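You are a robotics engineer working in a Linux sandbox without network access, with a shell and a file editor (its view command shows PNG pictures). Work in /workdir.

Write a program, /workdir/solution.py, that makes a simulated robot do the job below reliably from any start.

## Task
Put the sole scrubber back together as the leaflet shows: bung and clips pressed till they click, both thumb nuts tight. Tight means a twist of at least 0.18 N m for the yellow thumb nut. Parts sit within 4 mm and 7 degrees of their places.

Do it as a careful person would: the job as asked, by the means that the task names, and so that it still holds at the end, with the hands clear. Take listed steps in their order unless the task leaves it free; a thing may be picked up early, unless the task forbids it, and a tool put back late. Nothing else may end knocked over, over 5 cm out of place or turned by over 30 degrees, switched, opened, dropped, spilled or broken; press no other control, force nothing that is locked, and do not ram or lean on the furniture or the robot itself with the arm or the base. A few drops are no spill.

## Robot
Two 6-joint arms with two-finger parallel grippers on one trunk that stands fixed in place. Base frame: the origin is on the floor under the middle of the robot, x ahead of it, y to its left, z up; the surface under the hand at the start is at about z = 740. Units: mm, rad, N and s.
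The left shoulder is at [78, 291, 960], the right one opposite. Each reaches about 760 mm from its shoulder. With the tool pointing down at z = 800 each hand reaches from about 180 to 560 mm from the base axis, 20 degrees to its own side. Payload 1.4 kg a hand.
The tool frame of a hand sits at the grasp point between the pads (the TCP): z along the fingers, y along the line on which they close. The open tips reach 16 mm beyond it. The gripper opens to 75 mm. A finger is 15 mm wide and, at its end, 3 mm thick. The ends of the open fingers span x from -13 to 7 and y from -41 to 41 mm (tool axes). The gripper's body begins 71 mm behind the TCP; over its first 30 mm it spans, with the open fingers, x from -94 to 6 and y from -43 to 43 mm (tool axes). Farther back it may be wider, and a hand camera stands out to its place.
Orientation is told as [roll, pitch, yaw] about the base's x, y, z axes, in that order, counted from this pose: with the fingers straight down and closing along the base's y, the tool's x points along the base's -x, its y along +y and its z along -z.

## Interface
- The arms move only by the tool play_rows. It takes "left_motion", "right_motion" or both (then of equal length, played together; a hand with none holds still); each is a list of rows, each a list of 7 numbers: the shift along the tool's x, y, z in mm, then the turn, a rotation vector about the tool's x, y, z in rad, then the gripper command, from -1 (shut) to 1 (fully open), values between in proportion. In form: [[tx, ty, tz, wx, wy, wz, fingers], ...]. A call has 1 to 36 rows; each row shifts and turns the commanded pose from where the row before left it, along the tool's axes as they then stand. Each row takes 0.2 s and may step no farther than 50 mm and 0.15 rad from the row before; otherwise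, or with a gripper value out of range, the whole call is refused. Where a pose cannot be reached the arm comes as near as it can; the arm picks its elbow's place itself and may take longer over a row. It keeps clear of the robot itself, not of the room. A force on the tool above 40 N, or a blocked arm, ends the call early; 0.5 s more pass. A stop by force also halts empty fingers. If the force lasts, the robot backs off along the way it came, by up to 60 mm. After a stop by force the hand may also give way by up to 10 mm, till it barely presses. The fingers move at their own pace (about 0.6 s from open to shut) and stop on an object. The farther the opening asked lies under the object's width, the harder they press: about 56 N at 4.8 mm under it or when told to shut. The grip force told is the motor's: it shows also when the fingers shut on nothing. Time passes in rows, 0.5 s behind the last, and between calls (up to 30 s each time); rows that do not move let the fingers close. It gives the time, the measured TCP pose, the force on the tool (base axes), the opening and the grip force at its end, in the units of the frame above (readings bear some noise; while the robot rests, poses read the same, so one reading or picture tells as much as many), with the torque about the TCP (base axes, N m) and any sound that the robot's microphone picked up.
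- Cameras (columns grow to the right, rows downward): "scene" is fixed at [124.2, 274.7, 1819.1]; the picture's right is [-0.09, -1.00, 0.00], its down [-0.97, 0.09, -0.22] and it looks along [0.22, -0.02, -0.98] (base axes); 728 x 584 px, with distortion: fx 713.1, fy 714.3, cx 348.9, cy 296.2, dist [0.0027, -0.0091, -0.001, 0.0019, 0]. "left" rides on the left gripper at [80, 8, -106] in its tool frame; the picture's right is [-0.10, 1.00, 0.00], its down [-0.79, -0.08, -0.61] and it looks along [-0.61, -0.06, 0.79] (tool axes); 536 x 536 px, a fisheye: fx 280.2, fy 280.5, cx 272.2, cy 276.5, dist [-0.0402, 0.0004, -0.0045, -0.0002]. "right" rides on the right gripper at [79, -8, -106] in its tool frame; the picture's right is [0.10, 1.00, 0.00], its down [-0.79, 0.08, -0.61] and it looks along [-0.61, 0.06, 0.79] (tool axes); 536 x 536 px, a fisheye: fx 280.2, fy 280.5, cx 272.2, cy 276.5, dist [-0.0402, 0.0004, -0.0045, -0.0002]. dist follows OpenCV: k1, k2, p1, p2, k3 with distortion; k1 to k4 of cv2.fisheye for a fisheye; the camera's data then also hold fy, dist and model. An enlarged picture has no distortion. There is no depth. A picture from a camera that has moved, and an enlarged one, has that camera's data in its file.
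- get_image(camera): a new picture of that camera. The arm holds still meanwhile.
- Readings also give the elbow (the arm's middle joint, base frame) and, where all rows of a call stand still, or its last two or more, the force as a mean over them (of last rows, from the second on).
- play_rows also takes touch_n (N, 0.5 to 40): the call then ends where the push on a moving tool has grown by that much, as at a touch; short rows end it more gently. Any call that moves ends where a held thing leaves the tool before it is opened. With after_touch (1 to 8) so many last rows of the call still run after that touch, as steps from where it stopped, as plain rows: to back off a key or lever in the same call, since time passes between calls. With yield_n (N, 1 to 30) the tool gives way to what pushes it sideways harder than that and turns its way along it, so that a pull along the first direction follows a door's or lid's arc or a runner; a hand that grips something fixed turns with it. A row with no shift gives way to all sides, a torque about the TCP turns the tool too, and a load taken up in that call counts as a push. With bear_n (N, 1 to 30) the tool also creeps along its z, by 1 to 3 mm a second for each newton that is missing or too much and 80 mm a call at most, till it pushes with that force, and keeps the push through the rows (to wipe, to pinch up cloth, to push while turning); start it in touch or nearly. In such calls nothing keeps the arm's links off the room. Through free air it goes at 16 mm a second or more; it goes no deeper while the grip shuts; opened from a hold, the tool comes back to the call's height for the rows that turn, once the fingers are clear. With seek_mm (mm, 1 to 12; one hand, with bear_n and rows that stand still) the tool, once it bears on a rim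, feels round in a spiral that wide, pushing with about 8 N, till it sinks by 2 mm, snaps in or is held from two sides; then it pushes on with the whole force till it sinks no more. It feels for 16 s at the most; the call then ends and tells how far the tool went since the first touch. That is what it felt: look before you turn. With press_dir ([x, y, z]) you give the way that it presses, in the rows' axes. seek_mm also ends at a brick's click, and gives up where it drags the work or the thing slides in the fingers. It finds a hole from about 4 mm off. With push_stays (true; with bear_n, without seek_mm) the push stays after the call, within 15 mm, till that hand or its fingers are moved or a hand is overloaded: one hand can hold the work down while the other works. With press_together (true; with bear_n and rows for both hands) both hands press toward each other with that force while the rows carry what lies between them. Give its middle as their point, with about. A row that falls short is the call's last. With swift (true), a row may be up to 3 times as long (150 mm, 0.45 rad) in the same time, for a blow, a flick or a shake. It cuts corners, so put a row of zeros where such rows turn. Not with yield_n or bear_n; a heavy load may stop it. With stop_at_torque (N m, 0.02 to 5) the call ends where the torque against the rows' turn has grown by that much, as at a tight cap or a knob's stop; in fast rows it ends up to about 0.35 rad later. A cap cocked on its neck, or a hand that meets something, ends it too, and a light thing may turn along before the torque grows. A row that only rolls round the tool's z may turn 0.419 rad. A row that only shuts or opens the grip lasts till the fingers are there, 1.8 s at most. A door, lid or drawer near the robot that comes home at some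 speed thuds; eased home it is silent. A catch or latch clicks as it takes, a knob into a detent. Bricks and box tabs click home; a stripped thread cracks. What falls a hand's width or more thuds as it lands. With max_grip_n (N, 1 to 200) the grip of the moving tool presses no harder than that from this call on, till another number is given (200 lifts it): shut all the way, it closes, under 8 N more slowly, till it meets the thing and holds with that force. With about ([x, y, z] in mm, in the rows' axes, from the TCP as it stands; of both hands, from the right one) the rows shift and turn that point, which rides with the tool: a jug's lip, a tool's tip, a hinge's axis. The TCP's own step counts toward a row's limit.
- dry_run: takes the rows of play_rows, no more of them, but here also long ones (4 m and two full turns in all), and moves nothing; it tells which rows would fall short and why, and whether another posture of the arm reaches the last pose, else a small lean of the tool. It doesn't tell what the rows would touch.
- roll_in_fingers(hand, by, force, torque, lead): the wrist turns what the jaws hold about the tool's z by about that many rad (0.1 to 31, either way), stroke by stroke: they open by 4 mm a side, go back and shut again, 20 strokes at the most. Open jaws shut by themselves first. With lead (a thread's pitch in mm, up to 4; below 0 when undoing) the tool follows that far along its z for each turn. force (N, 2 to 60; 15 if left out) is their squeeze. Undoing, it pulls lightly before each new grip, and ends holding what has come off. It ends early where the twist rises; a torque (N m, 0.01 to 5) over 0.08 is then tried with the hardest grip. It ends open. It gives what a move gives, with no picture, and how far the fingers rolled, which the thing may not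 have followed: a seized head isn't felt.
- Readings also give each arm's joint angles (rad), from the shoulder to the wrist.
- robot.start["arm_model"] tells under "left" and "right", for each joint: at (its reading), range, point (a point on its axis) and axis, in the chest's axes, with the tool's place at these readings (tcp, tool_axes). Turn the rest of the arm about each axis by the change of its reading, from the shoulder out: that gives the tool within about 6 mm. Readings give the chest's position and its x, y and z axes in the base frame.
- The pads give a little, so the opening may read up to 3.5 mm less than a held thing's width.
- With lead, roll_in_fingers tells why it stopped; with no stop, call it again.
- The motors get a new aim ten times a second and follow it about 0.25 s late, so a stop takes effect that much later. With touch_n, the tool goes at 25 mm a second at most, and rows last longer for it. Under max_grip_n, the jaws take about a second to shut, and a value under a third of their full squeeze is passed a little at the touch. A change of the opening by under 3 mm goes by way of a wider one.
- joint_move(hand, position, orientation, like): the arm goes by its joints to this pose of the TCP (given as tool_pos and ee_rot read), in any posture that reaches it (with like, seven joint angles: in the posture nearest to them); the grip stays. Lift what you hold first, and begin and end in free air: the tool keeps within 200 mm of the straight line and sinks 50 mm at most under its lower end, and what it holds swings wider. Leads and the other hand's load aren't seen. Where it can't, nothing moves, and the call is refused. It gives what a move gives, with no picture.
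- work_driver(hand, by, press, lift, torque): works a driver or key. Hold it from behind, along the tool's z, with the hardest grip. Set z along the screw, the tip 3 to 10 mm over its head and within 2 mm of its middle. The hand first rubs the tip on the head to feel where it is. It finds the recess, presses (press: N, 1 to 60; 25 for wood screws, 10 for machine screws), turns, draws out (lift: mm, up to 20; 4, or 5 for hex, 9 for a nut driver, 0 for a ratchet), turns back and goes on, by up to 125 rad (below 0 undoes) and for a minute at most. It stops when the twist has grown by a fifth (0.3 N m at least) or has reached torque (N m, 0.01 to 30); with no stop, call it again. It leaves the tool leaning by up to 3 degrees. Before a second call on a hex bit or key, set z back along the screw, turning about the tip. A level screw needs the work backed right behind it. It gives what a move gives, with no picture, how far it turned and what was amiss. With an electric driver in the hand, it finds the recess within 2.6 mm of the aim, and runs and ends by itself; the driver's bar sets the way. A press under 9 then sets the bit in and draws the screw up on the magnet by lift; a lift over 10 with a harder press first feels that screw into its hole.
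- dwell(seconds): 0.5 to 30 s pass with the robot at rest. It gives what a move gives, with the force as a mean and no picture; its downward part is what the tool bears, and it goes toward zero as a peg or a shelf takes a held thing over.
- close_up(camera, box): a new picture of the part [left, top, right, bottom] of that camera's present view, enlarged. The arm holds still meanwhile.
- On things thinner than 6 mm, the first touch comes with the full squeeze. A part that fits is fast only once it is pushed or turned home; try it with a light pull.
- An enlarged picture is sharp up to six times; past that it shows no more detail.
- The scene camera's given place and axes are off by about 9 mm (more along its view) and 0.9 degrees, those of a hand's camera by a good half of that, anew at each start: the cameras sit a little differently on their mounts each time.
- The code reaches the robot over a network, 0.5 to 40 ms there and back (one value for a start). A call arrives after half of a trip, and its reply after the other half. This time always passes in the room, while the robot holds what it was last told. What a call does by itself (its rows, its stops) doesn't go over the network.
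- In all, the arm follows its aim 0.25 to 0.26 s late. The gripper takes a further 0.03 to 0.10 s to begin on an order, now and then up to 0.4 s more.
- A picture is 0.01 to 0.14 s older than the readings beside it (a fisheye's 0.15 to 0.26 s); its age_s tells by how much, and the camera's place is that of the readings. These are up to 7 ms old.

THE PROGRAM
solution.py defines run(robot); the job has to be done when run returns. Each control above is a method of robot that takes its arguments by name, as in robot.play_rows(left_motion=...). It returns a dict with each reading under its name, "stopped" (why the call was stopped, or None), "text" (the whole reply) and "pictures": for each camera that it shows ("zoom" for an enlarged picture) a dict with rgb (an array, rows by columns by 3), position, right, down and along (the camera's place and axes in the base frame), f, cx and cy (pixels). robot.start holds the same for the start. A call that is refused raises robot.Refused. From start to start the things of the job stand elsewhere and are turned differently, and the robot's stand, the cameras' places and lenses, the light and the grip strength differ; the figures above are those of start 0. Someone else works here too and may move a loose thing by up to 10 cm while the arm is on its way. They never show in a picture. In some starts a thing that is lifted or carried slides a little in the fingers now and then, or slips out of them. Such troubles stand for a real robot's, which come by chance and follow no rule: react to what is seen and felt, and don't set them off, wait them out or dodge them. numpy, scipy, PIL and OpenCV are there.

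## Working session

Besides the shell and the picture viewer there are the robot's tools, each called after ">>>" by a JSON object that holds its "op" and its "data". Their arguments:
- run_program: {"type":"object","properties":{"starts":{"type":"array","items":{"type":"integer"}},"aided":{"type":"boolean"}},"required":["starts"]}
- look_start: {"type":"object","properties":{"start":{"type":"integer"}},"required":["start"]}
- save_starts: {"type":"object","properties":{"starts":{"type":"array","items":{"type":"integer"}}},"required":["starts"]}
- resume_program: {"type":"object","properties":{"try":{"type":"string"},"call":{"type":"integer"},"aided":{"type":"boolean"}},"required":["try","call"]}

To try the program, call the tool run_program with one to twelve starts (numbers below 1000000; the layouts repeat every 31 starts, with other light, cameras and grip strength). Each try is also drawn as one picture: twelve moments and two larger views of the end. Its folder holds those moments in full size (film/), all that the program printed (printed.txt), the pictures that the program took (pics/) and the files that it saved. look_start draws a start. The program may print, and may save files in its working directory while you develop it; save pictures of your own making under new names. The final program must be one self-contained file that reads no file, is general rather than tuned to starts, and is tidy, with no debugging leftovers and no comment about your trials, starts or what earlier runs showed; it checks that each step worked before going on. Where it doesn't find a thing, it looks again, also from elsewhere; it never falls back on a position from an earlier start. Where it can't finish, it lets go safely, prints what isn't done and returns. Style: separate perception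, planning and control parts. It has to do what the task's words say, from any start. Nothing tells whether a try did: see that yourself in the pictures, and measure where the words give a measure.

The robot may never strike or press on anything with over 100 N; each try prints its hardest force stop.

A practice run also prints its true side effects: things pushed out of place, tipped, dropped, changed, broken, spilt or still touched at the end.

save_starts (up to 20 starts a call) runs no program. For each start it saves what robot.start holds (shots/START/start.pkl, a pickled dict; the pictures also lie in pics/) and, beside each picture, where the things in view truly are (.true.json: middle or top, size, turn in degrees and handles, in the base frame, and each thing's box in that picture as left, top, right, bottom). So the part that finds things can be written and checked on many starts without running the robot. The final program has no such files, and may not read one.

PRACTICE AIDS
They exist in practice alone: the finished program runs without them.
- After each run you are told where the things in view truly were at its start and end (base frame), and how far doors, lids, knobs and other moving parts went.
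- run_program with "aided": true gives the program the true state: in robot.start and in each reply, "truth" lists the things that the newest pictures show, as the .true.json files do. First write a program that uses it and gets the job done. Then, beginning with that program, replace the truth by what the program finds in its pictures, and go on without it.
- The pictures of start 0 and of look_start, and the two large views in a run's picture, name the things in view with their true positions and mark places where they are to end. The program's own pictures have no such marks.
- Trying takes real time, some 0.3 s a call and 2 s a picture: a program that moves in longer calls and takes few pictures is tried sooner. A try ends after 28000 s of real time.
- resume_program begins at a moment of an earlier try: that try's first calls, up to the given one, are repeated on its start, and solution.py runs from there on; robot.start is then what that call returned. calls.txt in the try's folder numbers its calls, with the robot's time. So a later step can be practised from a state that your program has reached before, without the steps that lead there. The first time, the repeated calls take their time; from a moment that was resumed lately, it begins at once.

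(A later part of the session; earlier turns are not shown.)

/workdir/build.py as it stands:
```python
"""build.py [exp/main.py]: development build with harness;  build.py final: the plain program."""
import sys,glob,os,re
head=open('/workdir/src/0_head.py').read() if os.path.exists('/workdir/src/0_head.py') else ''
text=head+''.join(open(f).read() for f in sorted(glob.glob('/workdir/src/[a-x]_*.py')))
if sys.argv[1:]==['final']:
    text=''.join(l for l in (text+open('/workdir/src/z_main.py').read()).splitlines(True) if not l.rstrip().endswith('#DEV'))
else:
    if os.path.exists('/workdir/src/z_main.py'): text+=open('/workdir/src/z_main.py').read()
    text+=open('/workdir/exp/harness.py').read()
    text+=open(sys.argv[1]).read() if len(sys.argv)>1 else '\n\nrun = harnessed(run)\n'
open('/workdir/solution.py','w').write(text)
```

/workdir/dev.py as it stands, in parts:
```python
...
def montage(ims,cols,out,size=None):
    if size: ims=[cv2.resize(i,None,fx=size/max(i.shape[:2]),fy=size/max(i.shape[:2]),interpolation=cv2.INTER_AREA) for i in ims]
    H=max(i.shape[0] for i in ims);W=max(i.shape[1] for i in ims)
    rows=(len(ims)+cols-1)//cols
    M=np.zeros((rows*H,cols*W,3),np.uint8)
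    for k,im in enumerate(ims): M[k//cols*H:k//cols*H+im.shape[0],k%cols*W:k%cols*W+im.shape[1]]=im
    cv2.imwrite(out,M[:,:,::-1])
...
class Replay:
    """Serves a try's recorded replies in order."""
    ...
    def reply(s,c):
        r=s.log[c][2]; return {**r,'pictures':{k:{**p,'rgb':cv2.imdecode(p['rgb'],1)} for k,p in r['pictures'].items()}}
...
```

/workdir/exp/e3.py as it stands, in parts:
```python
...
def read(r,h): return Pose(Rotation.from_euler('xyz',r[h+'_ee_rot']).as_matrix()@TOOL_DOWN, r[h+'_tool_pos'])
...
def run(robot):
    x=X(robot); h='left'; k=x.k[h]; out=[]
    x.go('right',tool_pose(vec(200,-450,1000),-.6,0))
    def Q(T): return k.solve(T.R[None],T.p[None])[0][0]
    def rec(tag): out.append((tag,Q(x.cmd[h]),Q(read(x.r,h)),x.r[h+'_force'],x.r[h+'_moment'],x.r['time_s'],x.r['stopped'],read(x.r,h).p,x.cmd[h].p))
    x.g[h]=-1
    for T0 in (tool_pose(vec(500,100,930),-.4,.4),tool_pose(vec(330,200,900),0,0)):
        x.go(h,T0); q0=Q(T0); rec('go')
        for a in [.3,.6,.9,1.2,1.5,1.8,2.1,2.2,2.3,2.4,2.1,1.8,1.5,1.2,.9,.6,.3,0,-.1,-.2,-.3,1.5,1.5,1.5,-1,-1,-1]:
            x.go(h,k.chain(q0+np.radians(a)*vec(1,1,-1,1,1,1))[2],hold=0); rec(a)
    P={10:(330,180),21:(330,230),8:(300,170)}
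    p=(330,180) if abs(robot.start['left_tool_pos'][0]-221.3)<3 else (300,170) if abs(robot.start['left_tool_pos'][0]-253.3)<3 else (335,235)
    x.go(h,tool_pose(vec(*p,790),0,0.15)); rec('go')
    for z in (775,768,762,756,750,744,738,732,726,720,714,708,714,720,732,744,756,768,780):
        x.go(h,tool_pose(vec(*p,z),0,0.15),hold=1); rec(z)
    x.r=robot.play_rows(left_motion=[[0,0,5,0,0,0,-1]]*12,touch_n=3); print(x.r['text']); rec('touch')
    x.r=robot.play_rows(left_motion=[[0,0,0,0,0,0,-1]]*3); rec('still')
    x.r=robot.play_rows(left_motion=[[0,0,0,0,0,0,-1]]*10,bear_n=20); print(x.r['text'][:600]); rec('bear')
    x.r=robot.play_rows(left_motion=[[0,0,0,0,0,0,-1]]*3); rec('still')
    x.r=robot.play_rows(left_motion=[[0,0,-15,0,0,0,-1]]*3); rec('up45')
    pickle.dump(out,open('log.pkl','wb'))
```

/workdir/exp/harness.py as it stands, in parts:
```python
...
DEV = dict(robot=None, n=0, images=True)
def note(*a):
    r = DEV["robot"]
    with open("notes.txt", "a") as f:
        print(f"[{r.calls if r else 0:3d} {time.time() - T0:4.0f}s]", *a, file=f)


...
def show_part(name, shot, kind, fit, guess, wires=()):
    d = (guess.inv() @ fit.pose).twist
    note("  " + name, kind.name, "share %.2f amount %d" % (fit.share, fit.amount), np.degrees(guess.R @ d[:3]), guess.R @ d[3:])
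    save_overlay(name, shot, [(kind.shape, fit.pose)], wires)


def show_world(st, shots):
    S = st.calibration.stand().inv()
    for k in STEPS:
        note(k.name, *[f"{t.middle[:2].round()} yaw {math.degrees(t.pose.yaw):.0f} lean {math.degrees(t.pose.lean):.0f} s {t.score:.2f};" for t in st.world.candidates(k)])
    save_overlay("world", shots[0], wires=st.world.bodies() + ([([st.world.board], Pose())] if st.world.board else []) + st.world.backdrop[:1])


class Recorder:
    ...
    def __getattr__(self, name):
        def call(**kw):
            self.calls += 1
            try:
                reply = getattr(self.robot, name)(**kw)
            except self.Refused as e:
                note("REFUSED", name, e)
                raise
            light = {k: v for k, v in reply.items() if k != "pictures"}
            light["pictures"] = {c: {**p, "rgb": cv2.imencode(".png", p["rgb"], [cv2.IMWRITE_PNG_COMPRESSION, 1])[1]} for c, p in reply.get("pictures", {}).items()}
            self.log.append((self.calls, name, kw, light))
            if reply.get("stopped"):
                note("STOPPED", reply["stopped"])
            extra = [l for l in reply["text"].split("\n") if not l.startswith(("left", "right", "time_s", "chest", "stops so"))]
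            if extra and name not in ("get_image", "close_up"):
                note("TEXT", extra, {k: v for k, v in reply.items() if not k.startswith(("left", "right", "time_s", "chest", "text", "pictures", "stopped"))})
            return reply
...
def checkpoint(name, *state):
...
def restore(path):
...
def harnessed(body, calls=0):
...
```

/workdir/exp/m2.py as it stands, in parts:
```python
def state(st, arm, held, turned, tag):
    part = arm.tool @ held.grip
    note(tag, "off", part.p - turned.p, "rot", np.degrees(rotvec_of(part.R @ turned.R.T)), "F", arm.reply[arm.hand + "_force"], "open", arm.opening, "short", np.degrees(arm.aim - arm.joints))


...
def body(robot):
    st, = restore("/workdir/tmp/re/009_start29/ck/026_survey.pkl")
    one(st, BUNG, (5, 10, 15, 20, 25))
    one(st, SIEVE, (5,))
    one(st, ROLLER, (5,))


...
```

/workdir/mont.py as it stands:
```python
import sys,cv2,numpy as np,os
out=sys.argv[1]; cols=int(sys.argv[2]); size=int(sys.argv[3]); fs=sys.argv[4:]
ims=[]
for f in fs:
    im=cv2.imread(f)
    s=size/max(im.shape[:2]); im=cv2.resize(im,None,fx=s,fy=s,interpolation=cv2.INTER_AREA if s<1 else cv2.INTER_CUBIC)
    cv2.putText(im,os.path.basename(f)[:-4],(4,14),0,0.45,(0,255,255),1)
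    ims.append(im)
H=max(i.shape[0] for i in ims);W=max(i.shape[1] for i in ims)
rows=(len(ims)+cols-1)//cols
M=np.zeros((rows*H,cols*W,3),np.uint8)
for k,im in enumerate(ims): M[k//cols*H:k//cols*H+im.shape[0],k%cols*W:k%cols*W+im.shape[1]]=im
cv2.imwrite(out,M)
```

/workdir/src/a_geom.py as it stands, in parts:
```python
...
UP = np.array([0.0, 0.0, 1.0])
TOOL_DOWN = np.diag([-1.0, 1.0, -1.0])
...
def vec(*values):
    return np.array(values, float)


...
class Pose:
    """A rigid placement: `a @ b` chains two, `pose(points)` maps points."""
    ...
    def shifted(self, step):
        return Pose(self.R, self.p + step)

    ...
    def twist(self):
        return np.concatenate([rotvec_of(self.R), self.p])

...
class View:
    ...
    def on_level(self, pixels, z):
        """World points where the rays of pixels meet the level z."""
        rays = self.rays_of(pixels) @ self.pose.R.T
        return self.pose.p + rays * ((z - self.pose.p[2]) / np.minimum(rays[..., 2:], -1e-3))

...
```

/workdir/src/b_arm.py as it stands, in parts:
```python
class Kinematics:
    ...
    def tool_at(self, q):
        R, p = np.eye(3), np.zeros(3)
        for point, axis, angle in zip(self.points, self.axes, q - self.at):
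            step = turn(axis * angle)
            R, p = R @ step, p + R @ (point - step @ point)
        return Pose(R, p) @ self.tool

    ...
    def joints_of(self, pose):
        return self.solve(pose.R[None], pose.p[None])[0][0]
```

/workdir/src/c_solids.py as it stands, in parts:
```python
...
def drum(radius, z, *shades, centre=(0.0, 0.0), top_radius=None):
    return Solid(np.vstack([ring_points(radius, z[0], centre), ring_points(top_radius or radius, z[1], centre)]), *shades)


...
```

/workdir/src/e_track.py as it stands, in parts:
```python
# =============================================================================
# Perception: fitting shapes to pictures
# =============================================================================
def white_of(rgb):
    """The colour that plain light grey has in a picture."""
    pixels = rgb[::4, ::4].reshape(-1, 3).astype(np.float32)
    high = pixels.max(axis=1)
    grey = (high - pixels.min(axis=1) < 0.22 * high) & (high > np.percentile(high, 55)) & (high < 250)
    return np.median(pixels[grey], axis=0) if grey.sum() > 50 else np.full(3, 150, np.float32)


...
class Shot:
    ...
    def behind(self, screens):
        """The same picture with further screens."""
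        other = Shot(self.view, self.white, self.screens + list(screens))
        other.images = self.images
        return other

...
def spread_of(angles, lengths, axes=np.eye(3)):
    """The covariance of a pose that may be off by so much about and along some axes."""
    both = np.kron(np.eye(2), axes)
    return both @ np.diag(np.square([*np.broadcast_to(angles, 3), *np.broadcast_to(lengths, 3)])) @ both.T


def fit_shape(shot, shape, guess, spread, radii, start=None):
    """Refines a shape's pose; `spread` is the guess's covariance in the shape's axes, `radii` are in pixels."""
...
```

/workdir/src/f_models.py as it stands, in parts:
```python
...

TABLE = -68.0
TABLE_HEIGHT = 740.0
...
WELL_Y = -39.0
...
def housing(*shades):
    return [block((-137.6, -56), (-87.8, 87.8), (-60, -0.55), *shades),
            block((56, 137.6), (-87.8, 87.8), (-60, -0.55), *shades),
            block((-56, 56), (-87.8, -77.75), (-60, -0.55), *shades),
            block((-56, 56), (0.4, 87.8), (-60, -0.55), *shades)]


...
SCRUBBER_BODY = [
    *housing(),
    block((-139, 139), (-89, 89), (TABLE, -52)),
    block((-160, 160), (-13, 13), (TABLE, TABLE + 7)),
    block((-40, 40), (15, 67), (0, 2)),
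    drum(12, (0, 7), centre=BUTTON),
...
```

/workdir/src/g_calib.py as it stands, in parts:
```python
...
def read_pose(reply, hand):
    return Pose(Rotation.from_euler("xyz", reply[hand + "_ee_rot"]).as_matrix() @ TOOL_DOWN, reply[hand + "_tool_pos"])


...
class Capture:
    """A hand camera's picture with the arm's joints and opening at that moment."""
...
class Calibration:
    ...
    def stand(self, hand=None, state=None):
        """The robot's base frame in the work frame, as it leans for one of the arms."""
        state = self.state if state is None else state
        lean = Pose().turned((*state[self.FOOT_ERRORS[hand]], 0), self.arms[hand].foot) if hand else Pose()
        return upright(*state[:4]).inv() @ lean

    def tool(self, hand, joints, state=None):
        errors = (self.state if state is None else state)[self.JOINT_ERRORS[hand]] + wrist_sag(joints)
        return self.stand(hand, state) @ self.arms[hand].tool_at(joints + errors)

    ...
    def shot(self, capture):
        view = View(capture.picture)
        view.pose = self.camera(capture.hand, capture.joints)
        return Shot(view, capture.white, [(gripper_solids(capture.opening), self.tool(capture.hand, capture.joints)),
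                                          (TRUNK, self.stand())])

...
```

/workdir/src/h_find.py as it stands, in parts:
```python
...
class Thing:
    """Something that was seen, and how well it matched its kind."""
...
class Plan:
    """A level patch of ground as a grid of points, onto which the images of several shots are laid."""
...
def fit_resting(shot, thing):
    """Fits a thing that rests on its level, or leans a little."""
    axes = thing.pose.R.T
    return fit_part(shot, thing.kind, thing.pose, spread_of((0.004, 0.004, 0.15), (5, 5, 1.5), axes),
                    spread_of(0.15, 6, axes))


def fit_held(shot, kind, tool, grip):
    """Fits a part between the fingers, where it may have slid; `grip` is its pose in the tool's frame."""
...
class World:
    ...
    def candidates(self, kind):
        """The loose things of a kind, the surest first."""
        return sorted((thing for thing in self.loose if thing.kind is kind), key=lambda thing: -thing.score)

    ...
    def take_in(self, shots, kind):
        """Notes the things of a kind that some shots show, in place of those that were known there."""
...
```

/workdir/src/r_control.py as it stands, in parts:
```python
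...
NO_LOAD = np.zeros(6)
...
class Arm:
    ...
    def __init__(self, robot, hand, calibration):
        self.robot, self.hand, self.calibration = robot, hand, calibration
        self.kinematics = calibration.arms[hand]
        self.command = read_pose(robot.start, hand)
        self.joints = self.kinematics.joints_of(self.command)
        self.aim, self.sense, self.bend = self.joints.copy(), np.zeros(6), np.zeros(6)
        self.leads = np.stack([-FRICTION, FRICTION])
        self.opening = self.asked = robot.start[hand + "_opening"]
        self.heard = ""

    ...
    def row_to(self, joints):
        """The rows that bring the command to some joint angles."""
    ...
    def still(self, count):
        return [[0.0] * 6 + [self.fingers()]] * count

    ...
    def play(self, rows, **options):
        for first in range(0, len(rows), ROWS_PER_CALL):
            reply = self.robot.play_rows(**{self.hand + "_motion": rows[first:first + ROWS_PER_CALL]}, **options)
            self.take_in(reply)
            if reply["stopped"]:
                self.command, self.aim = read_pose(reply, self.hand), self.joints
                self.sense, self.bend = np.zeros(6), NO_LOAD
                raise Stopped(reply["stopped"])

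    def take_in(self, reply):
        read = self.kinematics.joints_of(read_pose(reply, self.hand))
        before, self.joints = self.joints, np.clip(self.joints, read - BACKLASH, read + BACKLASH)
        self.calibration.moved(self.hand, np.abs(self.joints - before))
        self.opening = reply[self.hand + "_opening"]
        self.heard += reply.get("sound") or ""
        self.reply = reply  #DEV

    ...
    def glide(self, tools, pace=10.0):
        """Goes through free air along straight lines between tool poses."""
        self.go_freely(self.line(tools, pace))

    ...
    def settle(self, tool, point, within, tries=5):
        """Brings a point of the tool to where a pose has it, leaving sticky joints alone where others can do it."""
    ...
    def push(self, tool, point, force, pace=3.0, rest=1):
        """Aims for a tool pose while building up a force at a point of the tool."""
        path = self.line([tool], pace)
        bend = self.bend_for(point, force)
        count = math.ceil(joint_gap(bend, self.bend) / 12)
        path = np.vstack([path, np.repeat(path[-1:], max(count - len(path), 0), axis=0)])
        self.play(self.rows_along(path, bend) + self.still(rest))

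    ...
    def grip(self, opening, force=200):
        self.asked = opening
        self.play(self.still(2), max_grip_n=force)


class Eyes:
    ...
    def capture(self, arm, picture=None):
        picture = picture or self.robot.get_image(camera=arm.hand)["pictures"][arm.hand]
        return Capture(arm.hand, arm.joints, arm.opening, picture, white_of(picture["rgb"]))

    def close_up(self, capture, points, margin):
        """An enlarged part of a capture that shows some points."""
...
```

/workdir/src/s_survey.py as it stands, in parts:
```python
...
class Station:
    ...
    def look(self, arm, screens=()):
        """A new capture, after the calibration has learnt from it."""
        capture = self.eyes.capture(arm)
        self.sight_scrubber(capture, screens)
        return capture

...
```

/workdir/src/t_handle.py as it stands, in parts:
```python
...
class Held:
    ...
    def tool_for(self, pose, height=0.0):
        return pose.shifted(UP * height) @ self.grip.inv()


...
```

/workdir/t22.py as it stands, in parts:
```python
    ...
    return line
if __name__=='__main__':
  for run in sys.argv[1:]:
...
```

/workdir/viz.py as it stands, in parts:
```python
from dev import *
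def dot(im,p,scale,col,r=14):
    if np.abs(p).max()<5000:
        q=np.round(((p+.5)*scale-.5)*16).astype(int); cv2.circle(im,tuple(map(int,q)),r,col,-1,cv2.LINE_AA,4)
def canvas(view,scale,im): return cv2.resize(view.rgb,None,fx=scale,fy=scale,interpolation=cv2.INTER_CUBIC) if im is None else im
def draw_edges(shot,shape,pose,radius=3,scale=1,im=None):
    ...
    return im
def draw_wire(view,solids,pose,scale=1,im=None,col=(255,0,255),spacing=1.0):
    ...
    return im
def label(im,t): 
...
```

```bash
cd /workdir; cut -c1-210 runs/010_start29/notes.txt | head -70; python3 mont.py tmp/a.png 4 450 runs/010_start29/dbg/*{rest,held,done}.jpg
```

```text
[ 26   97s] PLAN drain bung left 15 42.0 0.01
[ 26   97s] route left 2 1.0
[ 28  108s]   base left share 0.95 amount 67 True [ 0.03 -0.26 -0.18] [-2.13  1.99  0.6 ] chi 4.7
[ 28  108s] study drain bung 0.93 [0.93 0.   0.  ]
[ 29  110s]   rest drain bung share 0.89 amount 90 [-0.06  0.19  0.54] [-1.25  3.17 -3.63]
[ 33  121s] at part [ 0.81 -0.33  1.41] 0.32
[ 34  124s] gripped 20.6 of 22 [1.02 0.23 1.51] 52.2
[ 36  134s] route left 4 1.0
[ 38  149s]   base left share 0.94 amount 325 True [ 0.13  0.53 -0.01] [ 1.66  0.45 -0.42] chi 9.6
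[ 39  152s]   held drain bung share 0.48 amount 25 [ 0.   -0.01 -0.  ] [-0.5  0.4 -0.6]
[ 41  162s]   base left share 0.85 amount 194 True [0.09 0.23 0.06] [ 0.15  0.43 -0.44] chi 3.4
[ 42  164s]   held drain bung share 0.34 amount 15 [ 0.03 -0.01 -0.  ] [-0.2  -0.15  0.21]
[ 42  164s] CHECKPOINT hover
[ 47  181s] settled off [-0.11  0.72 10.09] rot [ 0.14  0.17 -0.1 ] F [-0.1, -1.1, 0.1] open 20.6 short [-0.04  0.    0.03  0.08 -0.21  0.09]
[ 48  184s] h3 off [0.89 2.22 6.66] rot [ 0.58 -0.13 -0.05] F [-1.2, 0.0, 4.9] open 20.6 short [-0.04  0.5   0.12 -0.04 -0.2   0.05]
[ 49  187s] h0 off [0.93 2.23 6.56] rot [ 0.57 -0.14 -0.02] F [-0.5, 0.1, 8.6] open 20.6 short [-0.03  0.88  0.29 -0.6  -0.2   0.02]
[ 50  190s] f5 off [0.9  2.19 6.15] rot [ 0.57 -0.14 -0.02] F [-0.6, 0.0, 10.8] open 20.6 short [-0.03  0.83  0.25 -0.51 -0.2   0.02]
[ 51  193s] f10 off [0.54 1.75 5.55] rot [ 0.53 -0.09  0.15] F [-0.2, 0.9, 14.6] open 20.6 short [-0.03  0.8   0.14 -0.45 -0.25 -0.14]
[ 52  195s] f15 off [0.39 1.45 5.03] rot [ 0.45 -0.05  0.21] F [-1.3, 0.5, 19.9] open 20.6 short [-0.03  0.72  0.15 -0.48 -0.25 -0.19]
[ 53  198s] f20 off [0.01 0.49 4.42] rot [0.31 0.02 0.27] F [-1.3, 0.4, 25.1] open 20.6 short [-0.06  0.69  0.03 -0.51 -0.25 -0.28]
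[ 54  200s] f25 off [-2.33 -3.02 -0.39] rot [-0.5   0.55  0.27] F [-1.4, 1.2, 28.0] open 20.6 short [-0.06  0.03 -0.11 -0.69 -0.25 -0.28]
[ 55  205s] relaxed off [1.33 2.63 6.44] rot [ 0.47 -0.06  0.27] F [-1.8, 2.2, 0.6] open 20.6 short [ 0.    0.62  0.77 -0.23 -0.02  0.  ]
[ 56  207s]   base left share 0.80 amount 159 True [-0.09  0.16  0.17] [ 0.63 -0.21 -0.74] chi 4.2
[ 57  210s]   held drain bung share 0.00 amount 0 [0. 0. 0.] [0. 0. 0.]
[ 61  221s]   base left share 0.95 amount 404 True [0.02 0.19 0.16] [-0.2   0.22  0.27] chi 3.0
[ 62  223s]   done drain bung share 0.67 amount 50 [ 0.01  0.   -0.31] [ 0.32 -1.13 -0.22]
[ 62  223s] CHECKPOINT done
[ 62  223s] PLAN sieve left 15 26.0 0.1
[ 62  223s] route left 3 1.0
[ 64  232s]   base left share 0.95 amount 41 True [ 0.14 -0.77  0.83] [-0.13 -0.44  0.02] chi 2.4
[ 64  233s] study sieve 0.74 [-1.19  2.05  0.  ]
[ 65  235s]   rest sieve share 1.00 amount 280 [-0.1  -0.07  0.2 ] [ 2.93  1.19 -4.23]
[ 70  247s] at part [ 0.28 -0.54  0.32] 0.05
[ 71  250s] gripped 5.0 of 6 [ 0.17 -0.16  0.24] 51.9
[ 73  258s] route left 3 0.35
[ 75  275s]   base left share 0.93 amount 266 True [0.16 0.05 0.06] [0.79 0.66 1.07] chi 1.2
[ 76  277s]   held sieve share 0.97 amount 234 [ 0.11 -0.13 -0.13] [-0.34 -0.12  0.07]
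[ 78  283s]   base left share 0.93 amount 273 True [-0.08  0.14  0.  ] [ 0.16 -0.31  0.04] chi 1.2
[ 79  285s]   held sieve share 0.97 amount 234 [ 0.04 -0.07 -0.05] [-0.02  0.01 -0.05]
[ 79  285s] CHECKPOINT hover
[ 81  290s] settled off [-0.45  0.11 37.11] rot [-0.   -0.03 -0.05] F [1.1, -0.2, -0.5] open 5.0 short [ 0.08  0.    0.06 -0.1   0.05  0.12]
[ 82  294s] h30 off [ 0.14 -0.25 34.27] rot [-0.14  0.06  0.26] F [0.5, 0.3, 7.2] open 5.0 short [-0.03  0.31  0.62 -1.13 -0.04 -0.29]
[ 83  299s] h18 off [ 0.46  0.43 30.99] rot [ 0.31 -0.18  0.26] F [0.2, 1.3, 8.7] open 5.0 short [-0.02  1.55  0.9  -2.13 -0.08 -0.28]
[ 84  306s] f5 off [ 0.89  1.16 24.38] rot [ 0.53 -0.3   0.25] F [0.4, 1.7, 17.8] open 5.0 short [-0.02  2.99  1.59 -4.   -0.1  -0.26]
[ 85  311s] relaxed off [ 1.22  1.79 25.29] rot [ 0.61 -0.32  0.15] F [-1.3, 1.0, 0.5] open 5.0 short [ 0.    0.03  0.18 -0.12  0.    0.11]
[ 86  313s]   base left share 0.91 amount 284 True [0.03 0.05 0.03] [ 0.5  -0.32 -0.46] chi 3.6
[ 87  316s]   held sieve share 0.41 amount 97 [-4.91  0.39 -0.15] [-0.12 -1.54  3.41]
[ 91  329s]   base left share 0.95 amount 377 True [-0.01  0.07  0.13] [-0.3   0.15  0.21] chi 2.1
[ 92  330s]   done sieve share 0.99 amount 237 [ 5.73 -0.06  0.01] [0.31 1.76 3.2 ]
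[ 92  330s] CHECKPOINT done
[ 92  331s] PLAN roller brush left 15 67.0 0.1
[ 92  331s] route left 3 1.0
[ 94  349s]   base left share 0.00 amount 0 False [0. 0. 0.] [0. 0. 0.] 
[ 94  349s] study roller brush 0.84 [6.21 3.1  0.  ]
[ 95  351s]   rest roller brush share 0.21 amount 17 [ 0.   -0.    0.11] [ 1.88  0.99 -0.26]
[ 95  351s] PLAN roller brush left 15 67.0 0.09
[ 95  352s] route left 2 1.0
[ 97  355s]   base left share 0.00 amount 0 False [0. 0. 0.] [0. 0. 0.] 
[ 97  355s] study roller brush 0.85 [0. 0. 0.]
[ 98  357s]   rest roller brush share 0.09 amount 6 [-0.   -0.    0.99] [ 1.25 -0.37 -0.16]
[ 98  357s] PLAN roller brush left 15 67.0 0.09
[ 98  357s] route left 2 1.0
[100  361s]   base left share 0.00 amount 0 False [0. 0. 0.] [0. 0. 0.] 
[100  361s] study roller brush 0.85 [0. 0. 0.]
[101  364s]   rest roller brush share 0.09 amount 6 [ 0.   -0.    1.46] [ 1.26 -0.39 -0.17]
[101  364s] Traceback (most recent call last):
  File "solution.py", line 1930, in run
    body(robot)
    ~~~~^^^^^^^
  File "solution.py", line 1984, in body
```

View /workdir/tmp/a.png

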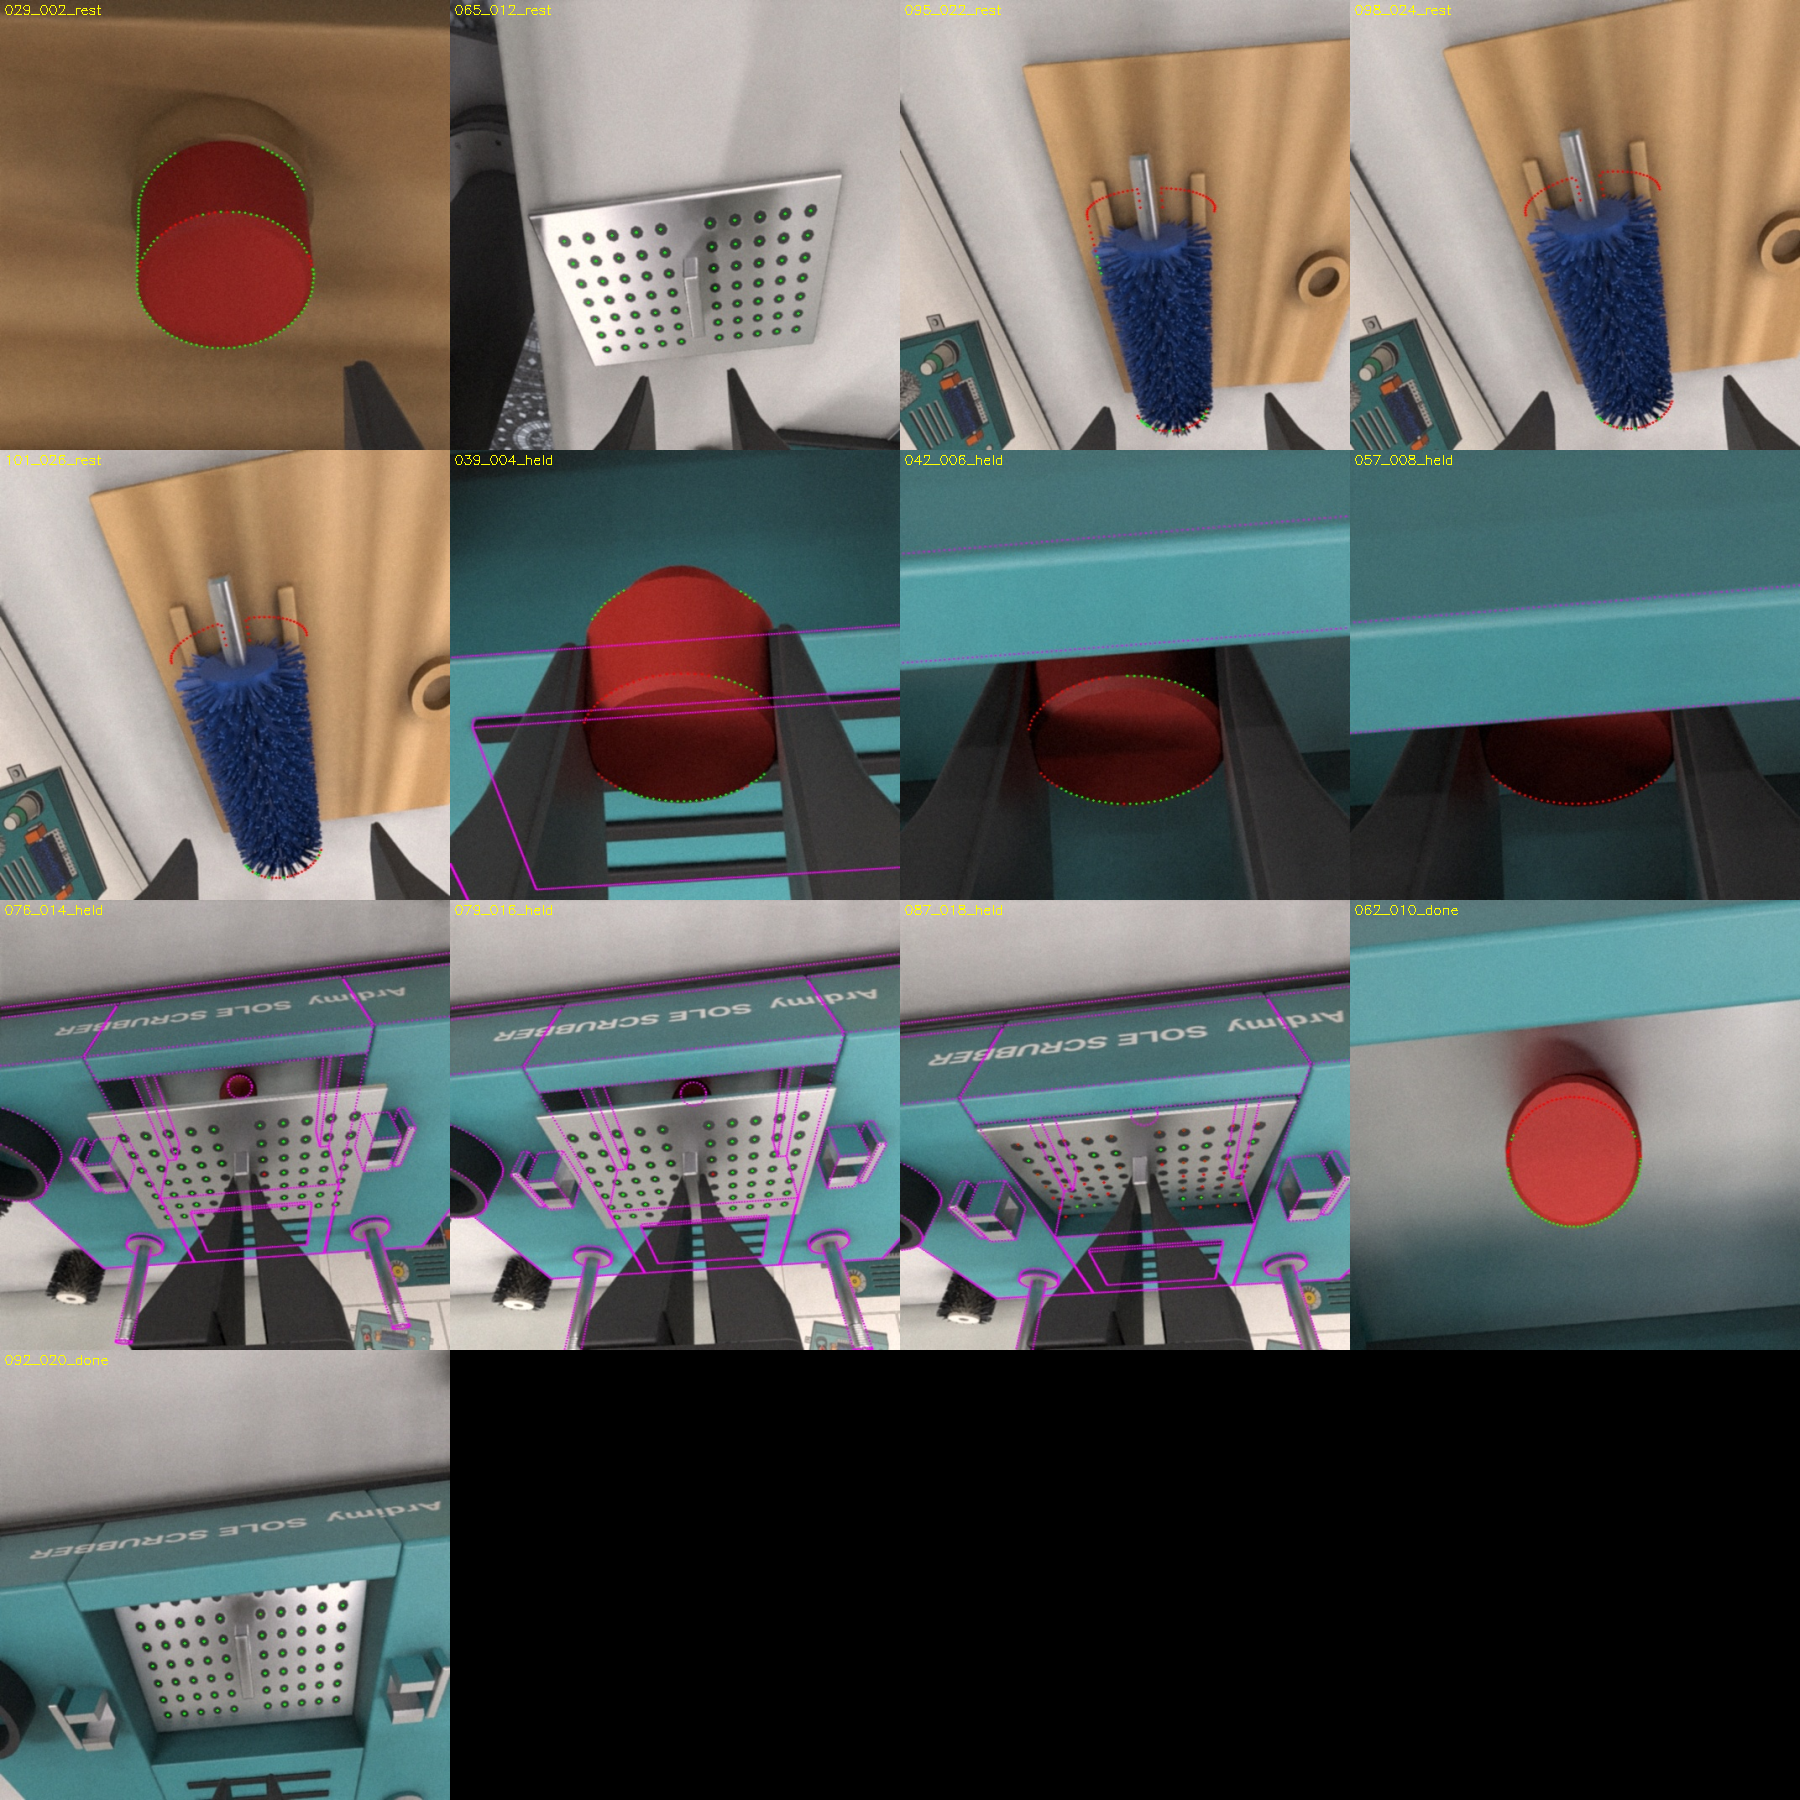

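```bash
cd /workdir; cat > t23.py <<'E'
from viz import *
os.chdir('/workdir/tmp/re')
R=Replay('010_start29',62); st,=restore('/workdir/runs/010_start29/ck/062_done.pkl'); arm=st.arms['left']
wide=R.reply(61)['pictures']['left']; z=R.reply(62)['pictures']['zoom']
cap=Capture('left',arm.joints,30,z,white_of(wide['rgb'])); sh=st.calibration.shot(cap).behind([(SCRUBBER_BODY,Pose())])
best=[]
for dz in (0,3,6,9):
    g=BUNG.seats[0].shifted(UP*dz); f=fit_shape(sh,BUNG.shape,g,spread_of((.1,.1,.01),5),(30,20,12,8,5,3)); print(dz,round(f.share,2),f.pose.p,np.degrees(f.pose.twist[:3])); best.append(f)
f=max(best,key=lambda f:f.share)
ims=[draw_wire(sh.view,[drum(7.4,(-53,-52),centre=(0,WELL_Y))],Pose(),im=draw_edges(sh,BUNG.shape,f.pose))]
for c in (49,50,51,52,53,54,55): print(c,{k:v for k,v in R.log[c][2].items() if k in('left_tool_pos','left_ee_rot','left_force','left_moment','left_joint angles','time_s')},len(R.log[c][1]['left_motion']))
ims.append(cv2.resize(R.reply(38)['pictures']['left']['rgb'][60:260,170:370],(536,536),interpolation=cv2.INTER_CUBIC))
ims.append(cv2.resize(R.reply(94)['pictures']['left']['rgb'][80:280,300:500],(536,536),interpolation=cv2.INTER_CUBIC))
montage(ims,3,'/workdir/tmp/a.png')
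E
python3 t23.py
```

```text
0 0.64 [  0.27 -39.11 -59.97] [4.01 0.15 0.  ]
3 0.56 [  0.3  -40.4  -57.68] [ 4.53 -0.31 -0.01]
6 0.17 [ -0.21 -39.04 -53.25] [0.32 0.29 0.  ]
9 0.17 [ -0.02 -39.68 -51.9 ] [ 0.21 -0.94  0.01]
49 {'time_s': 84.3, 'left_tool_pos': [380.2, 91.3, 784.5], 'left_ee_rot': [-0.002, -0.253, -0.021], 'left_force': [-0.5, 0.1, 8.6], 'left_moment': [0.01, 0.01, -0.03], 'left_joint angles': [0.576, 0.583, 0.0, 1.874, 0.468, 1.702, 0.541]} 3
50 {'time_s': 85.2, 'left_tool_pos': [380.2, 91.4, 784.1], 'left_ee_rot': [-0.002, -0.253, -0.021], 'left_force': [-0.6, 0.0, 10.8], 'left_moment': [0.01, -0.04, 0.01], 'left_joint angles': [0.576, 0.583, 0.0, 1.874, 0.466, 1.702, 0.541]} 2
51 {'time_s': 86.2, 'left_tool_pos': [379.3, 91.0, 783.5], 'left_ee_rot': [0.0, -0.253, -0.021], 'left_force': [-0.2, 0.9, 14.6], 'left_moment': [-0.03, -0.08, -0.05], 'left_joint angles': [0.578, 0.583, 0.0, 1.876, 0.466, 1.703, 0.541]} 2
52 {'time_s': 87.1, 'left_tool_pos': [379.2, 91.4, 783.0], 'left_ee_rot': [0.0, -0.251, -0.019], 'left_force': [-1.3, 0.5, 19.9], 'left_moment': [-0.02, -0.11, -0.03], 'left_joint angles': [0.576, 0.585, 0.0, 1.876, 0.466, 1.702, 0.543]} 2
53 {'time_s': 88.1, 'left_tool_pos': [377.8, 91.0, 782.4], 'left_ee_rot': [0.002, -0.249, -0.021], 'left_force': [-1.3, 0.4, 25.1], 'left_moment': [0.01, -0.19, -0.02], 'left_joint angles': [0.579, 0.585, 0.0, 1.878, 0.464, 1.703, 0.545]} 2
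54 {'time_s': 89.0, 'left_tool_pos': [374.8, 93.5, 777.7], 'left_ee_rot': [0.011, -0.234, -0.023], 'left_force': [-1.4, 1.2, 28.0], 'left_moment': [-0.08, -0.31, -0.02], 'left_joint angles': [0.578, 0.599, 0.0, 1.878, 0.471, 1.703, 0.545]} 2
55 {'time_s': 90.6, 'left_tool_pos': [380.5, 90.2, 784.9], 'left_ee_rot': [0.0, -0.253, -0.019], 'left_force': [-1.8, 2.2, 0.6], 'left_moment': [-0.02, -0.04, -0.01], 'left_joint angles': [0.578, 0.585, 0.0, 1.866, 0.475, 1.703, 0.545]} 5
```

View /workdir/tmp/a.png

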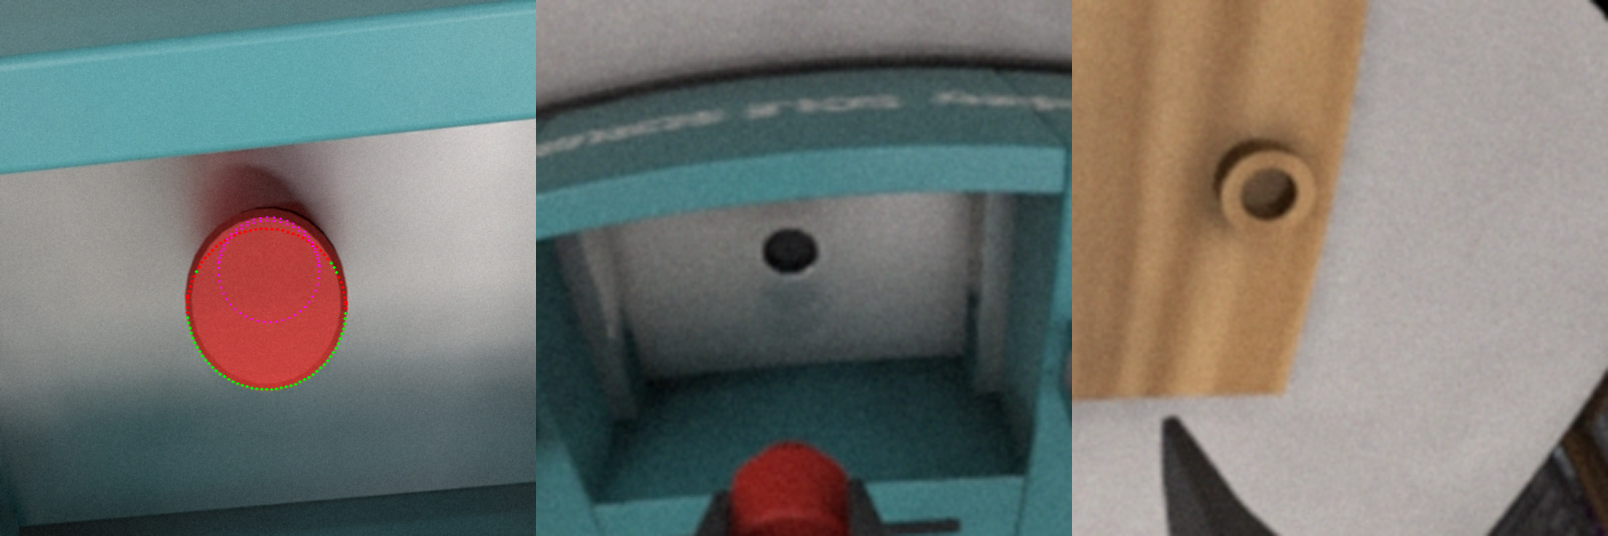

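```bash
cd /workdir
python3 - <<'E'
p='/workdir/exp/harness.py'; s=open(p).read()
s=s.replace('''            extra = [l for l in reply["text"].split("\\n") if not l.startswith(("left", "right", "time_s", "chest", "stops so"))]''','''            if reply.get("truth"):
                DEV["truth"] = reply["truth"]
            extra = [l for l in reply["text"].split("\\n") if not l.startswith(("left", "right", "time_s", "chest", "stops so", "truth"))]''')
s=s.replace('''"text", "pictures", "stopped"))})''','''"text", "pictures", "stopped", "truth"))})''')
s=s.replace('''def show_world(''','''def true_of(word):
    return [{k: t[k] for k in t if k in ("centre", "yaw", "tilt", "foot_top_z", "size")} for t in DEV.get("truth", []) if word in t["name"]]


def show_world(''')
open(p,'w').write(s)
E
sed -n '/^def state/,/^def one/p' exp/m2.py | head -n -1 > exp/m3.py; sed -i '1i\\n' exp/m3.py; cat >> exp/m3.py <<'E'
def body(robot):
    st, held, seat, turned, hand = restore("/workdir/runs/010_start29/ck/042_hover.pkl")
    arm, kind = st.arms[hand], held.kind
    arm.settle(held.tool_for(turned, kind.entry + 2), held.grip.p, 0.6, 3)
    state(st, arm, held, turned, "settled")
    arm.push(held.tool_for(turned, kind.entry - 2), held.grip.p, -2 * UP)
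    state(st, arm, held, turned, "touch")
    st.look(arm); note(DEV.get("truth"))
    arm.play(arm.still(4), bear_n=28, seek_mm=6, press_dir=[float(v) for v in -UP @ arm.tool.R])
    state(st, arm, held, turned, "seek")
    note(arm.reply["text"])
    checkpoint("seek", st, held, seat, turned, hand)
    arm.play(arm.still(2))
    state(st, arm, held, turned, "still")
    arm.command = arm.kinematics.tool_at(arm.joints).shifted(-UP * 20)
    arm.aim, arm.bend = arm.joints, NO_LOAD
    arm.play(arm.row_to(arm.joints + 0) + arm.still(1))
    state(st, arm, held, turned, "eased")
    arm.grip(34)
    state(st, arm, held, turned, "open")
    arm.glide([arm.tool.shifted(UP * 85)])
    state(st, arm, held, turned, "up")
    r = robot.joint_move(hand=hand, position=[float(v) for v in arm.command.p], orientation=[float(v) for v in Rotation.from_matrix(arm.command.R @ TOOL_DOWN).as_euler("xyz")])
    arm.take_in(r)
    state(st, arm, held, turned, "joint_move")
    capture = st.look(arm)
    zoom = st.calibration.shot(st.eyes.close_up(capture, seat(kind.corners), 22)).behind([(SCRUBBER_BODY, Pose())])
    show_part("done", zoom, kind, fit_resting(zoom, Thing(kind, turned, 1)), turned)
    note(true_of("bung"))


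run = harnessed(body, 42)
E
python3 build.py exp/m3.py
```

```text
(no output)
```

>>> {"op": "resume_program", "data": {"try": "010_start29", "call": 42, "aided": true}}

```text
start 29: the program ran to its end; ended at 86 s after 5 calls; force stops 0; side effects: scrub bung is still touched; picture: runs/011_start29/film.png
truly, at the start (base frame, mm): steel sieve middle [257.0, 320.0, 748.0], turned -162.0 degrees; blue roller brush middle [450.0, 426.0, 771.0], turned 97.0 degrees; green soap bottle middle [386.0, -205.0, 782.0], turned 16.0 degrees; black side brush middle [422.0, -116.0, 767.0], turned -153.0 degrees; black side brush middle [610.0, -147.0, 767.0], turned -41.0 degrees; red drain bung middle [372.0, 398.0, 760.0], turned -83.0 degrees; orange axle clip middle [246.0, -193.0, 753.0], turned 67.0 degrees; yellow thumb nut middle [294.0, 187.0, 748.0], turned -57.0 degrees; orange axle clip middle [259.0, -39.0, 753.0], turned 98.0 degrees; yellow thumb nut middle [390.0, -288.0, 748.0], turned -130.0 degrees
truly, at the end (base frame, mm): steel sieve middle [257.0, 320.0, 748.0], turned -162.0 degrees; blue roller brush middle [450.0, 426.0, 772.0], turned 97.0 degrees; green soap bottle middle [386.0, -205.0, 782.0], turned 16.0 degrees; black side brush middle [422.0, -116.0, 767.0], turned -153.0 degrees; black side brush middle [610.0, -147.0, 767.0], turned -41.0 degrees; red drain bung middle [381.0, 90.0, 764.0], turned -98.0 degrees; orange axle clip middle [246.0, -193.0, 753.0], turned 67.0 degrees; yellow thumb nut middle [294.0, 187.0, 748.0], turned -57.0 degrees; orange axle clip middle [259.0, -39.0, 753.0], turned 98.0 degrees; yellow thumb nut middle [390.0, -288.0, 748.0], turned -130.0 degrees; wooden draining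 board middle [420.0, 404.0, 748.0], turned -83.0 degrees; leaflet middle [619.0, 360.0, 883.0], turned -90.0 degrees
Traceback (most recent call last):
  File "solution.py", line 1936, in run
    body(robot)
    ~~~~^^^^^^^
  File "solution.py", line 1959, in body
    arm.play(arm.still(4), bear_n=28, seek_mm=6, press_dir=[float(v) for v in -UP @ arm.tool.R])
    ~~~~~~~~^^^^^^^^^^^^^^^^^^^^^^^^^^^^^^^^^^^^^^^^^^^^^^^^^^^^^^^^^^^^^^^^^^^^^^^^^^^^^^^^^^^^
  File "solution.py", line 1483, in play
    raise Stopped(reply["stopped"])
<run_path>.Stopped: stopped in row 4 (left hand): it sank and bears again, or is held from two sides; the commanded pose is now the measured one
```

```bash
cd /workdir; d=$(ls -d runs/* | tail -1); echo $d; cut -c1-700 $d/notes.txt | grep -v "^right\|^chest" | head -70; python3 mont.py tmp/a.png 3 450 $d/dbg/*.jpg
```

```text
runs/011_start29
[ 44   81s] settled off [-0.49  0.12  9.63] rot [0.04 0.3  0.11] F [-0.1, 0.2, 0.0] open 20.6 short [-0.03 -0.06  0.01 -0.02 -0.22 -0.06]
[ 45   87s] touch off [-0.67 -1.81  6.88] rot [-0.18  0.12  0.05] F [-0.7, 1.2, 4.8] open 20.6 short [-0.07  0.27 -0.19 -0.31 -0.03 -0.12]
[ 46   89s]   base left share 0.80 amount 162 True [0.04 0.08 0.09] [ 0.16 -0.03 -0.21] chi 0.8
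[ 46   89s] [{'name': 'steel sieve', 'centre': [257.0, 320.0, 748.0], 'size': [110.0, 76.0, 16.0], 'yaw': -162.0, 'tilt': 0, 'foot_top_z': [740.0, 756.0]}, {'name': 'blue roller brush', 'centre': [450.0, 426.0, 772.0], 'size': [149.0, 47.0, 47.0], 'yaw': 97.0, 'tilt': 36, 'foot_top_z': [739.0, 805.0]}, {'name': 'green soap bottle', 'centre': [386.0, -205.0, 782.0], 'size': [34.0, 34.0, 85.0], 'yaw': 16.0, 'tilt': 0, 'foot_top_z': [740.0, 825.0]}, {'name': 'black side brush', 'centre': [422.0, -116.0, 767.0], 'size': [57.0, 57.0, 55.0], 'yaw': -153.0, 'tilt': 0, 'foot_top_z': [740.0, 795.0]}, {'name': 'black side brush', 'centre': [610.0, -147.0, 767.0], 'size': [57.0, 57.0, 55.0], 'yaw': -41
[ 47  114s] STOPPED stopped in row 4 (left hand): it sank and bears again, or is held from two sides; the commanded pose is now the measured one
[ 47  114s] TEXT ['the left tool went since the first touch: [1.8, -0.5, -6.9]', 'heard: snap', 'stopped in row 4 (left hand): it sank and bears again, or is held from two sides; the commanded pose is now the measured one'] {'the left tool went since the first touch': [1.8, -0.5, -6.9], 'heard': 'snap'}
[ 47  114s] Traceback (most recent call last):
  File "solution.py", line 1936, in run
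    body(robot)
    ~~~~^^^^^^^
  File "solution.py", line 1959, in body
    arm.play(arm.still(4), bear_n=28, seek_mm=6, press_dir=[float(v) for v in -UP @ arm.tool.R])
    ~~~~~~~~^^^^^^^^^^^^^^^^^^^^^^^^^^^^^^^^^^^^^^^^^^^^^^^^^^^^^^^^^^^^^^^^^^^^^^^^^^^^^^^^^^^^
  File "solution.py", line 1483, in play
    raise Stopped(reply["stopped"])
<run_path>.Stopped: stopped in row 4 (left hand): it sank and bears again, or is held from two sides; the commanded pose is now the measured one

[ 47  114s] end
```

```bash
cd /workdir
sed -i 's/^TABLE = -68.0/TABLE = -72.0/' src/f_models.py; sed -i 's/reply.get("sound")/reply.get("heard")/' src/r_control.py
cat > t24.py <<'E'
from viz import *
os.chdir('/workdir/tmp/re')
def shot_at(R,st,c,hand='left',opening=None):
    """Shot of the zoom/get_image at call c, using the last move's reading."""
    m=max(k for k in R.log if k<c and R.log[k][0]=='play_rows'); r=R.log[m][2]
    w=max(k for k in R.log if k<=c and R.log[k][0]=='get_image'); wide=R.reply(w)['pictures'][hand]
    pic=list(R.reply(c)['pictures'].values())[0]
    q=st.calibration.arms[hand].joints_of(read_pose(r,hand))
    return st.calibration.shot(Capture(hand,q,r[hand+'_opening'],pic,white_of(wide['rgb']))),st.calibration.tool(hand,q)
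if __name__=='__main__':
    R=Replay('010_start29',62); st,held,seat,turned,hand=restore('/workdir/runs/010_start29/ck/079_hover.pkl')
    ims=[]
    sh,tool=shot_at(R,st,79); f=fit_held(sh,SIEVE,tool,held.grip); print(f.pose.p)
    ims.append(draw_wire(sh.view,housing(),Pose(),2,im=draw_wire(sh.view,SIEVE.body,f.pose,2,col=(255,0,0)))[300:900,60:1000])
    sh,tool=shot_at(R,st,95)
    ims.append(cv2.resize(sh.view.rgb,None,fx=2,fy=2)[300:1072,200:800])
    montage(ims,2,'/workdir/tmp/a.png')
    for name,px in dict(axle_end=(287,187),face=(298,283),far=(330,512)).items(): print(name,sh.view.on_level(vec(*px),-41+(4 if name!='far' else 22)))
    print(st.world.candidates(ROLLER)[0].pose.p,st.calibration.stand()(vec(450,426,772)))
E
python3 t24.py
```

```text
[  1.38 -36.01   7.4 ]
axle_end [-264.99   37.06  -37.  ]
face [-288.45   34.91  -37.  ]
far [-385.03   21.34  -19.  ]
[-335.88   26.05  -35.9 ] [-338.2    24.94  -40.23]
```

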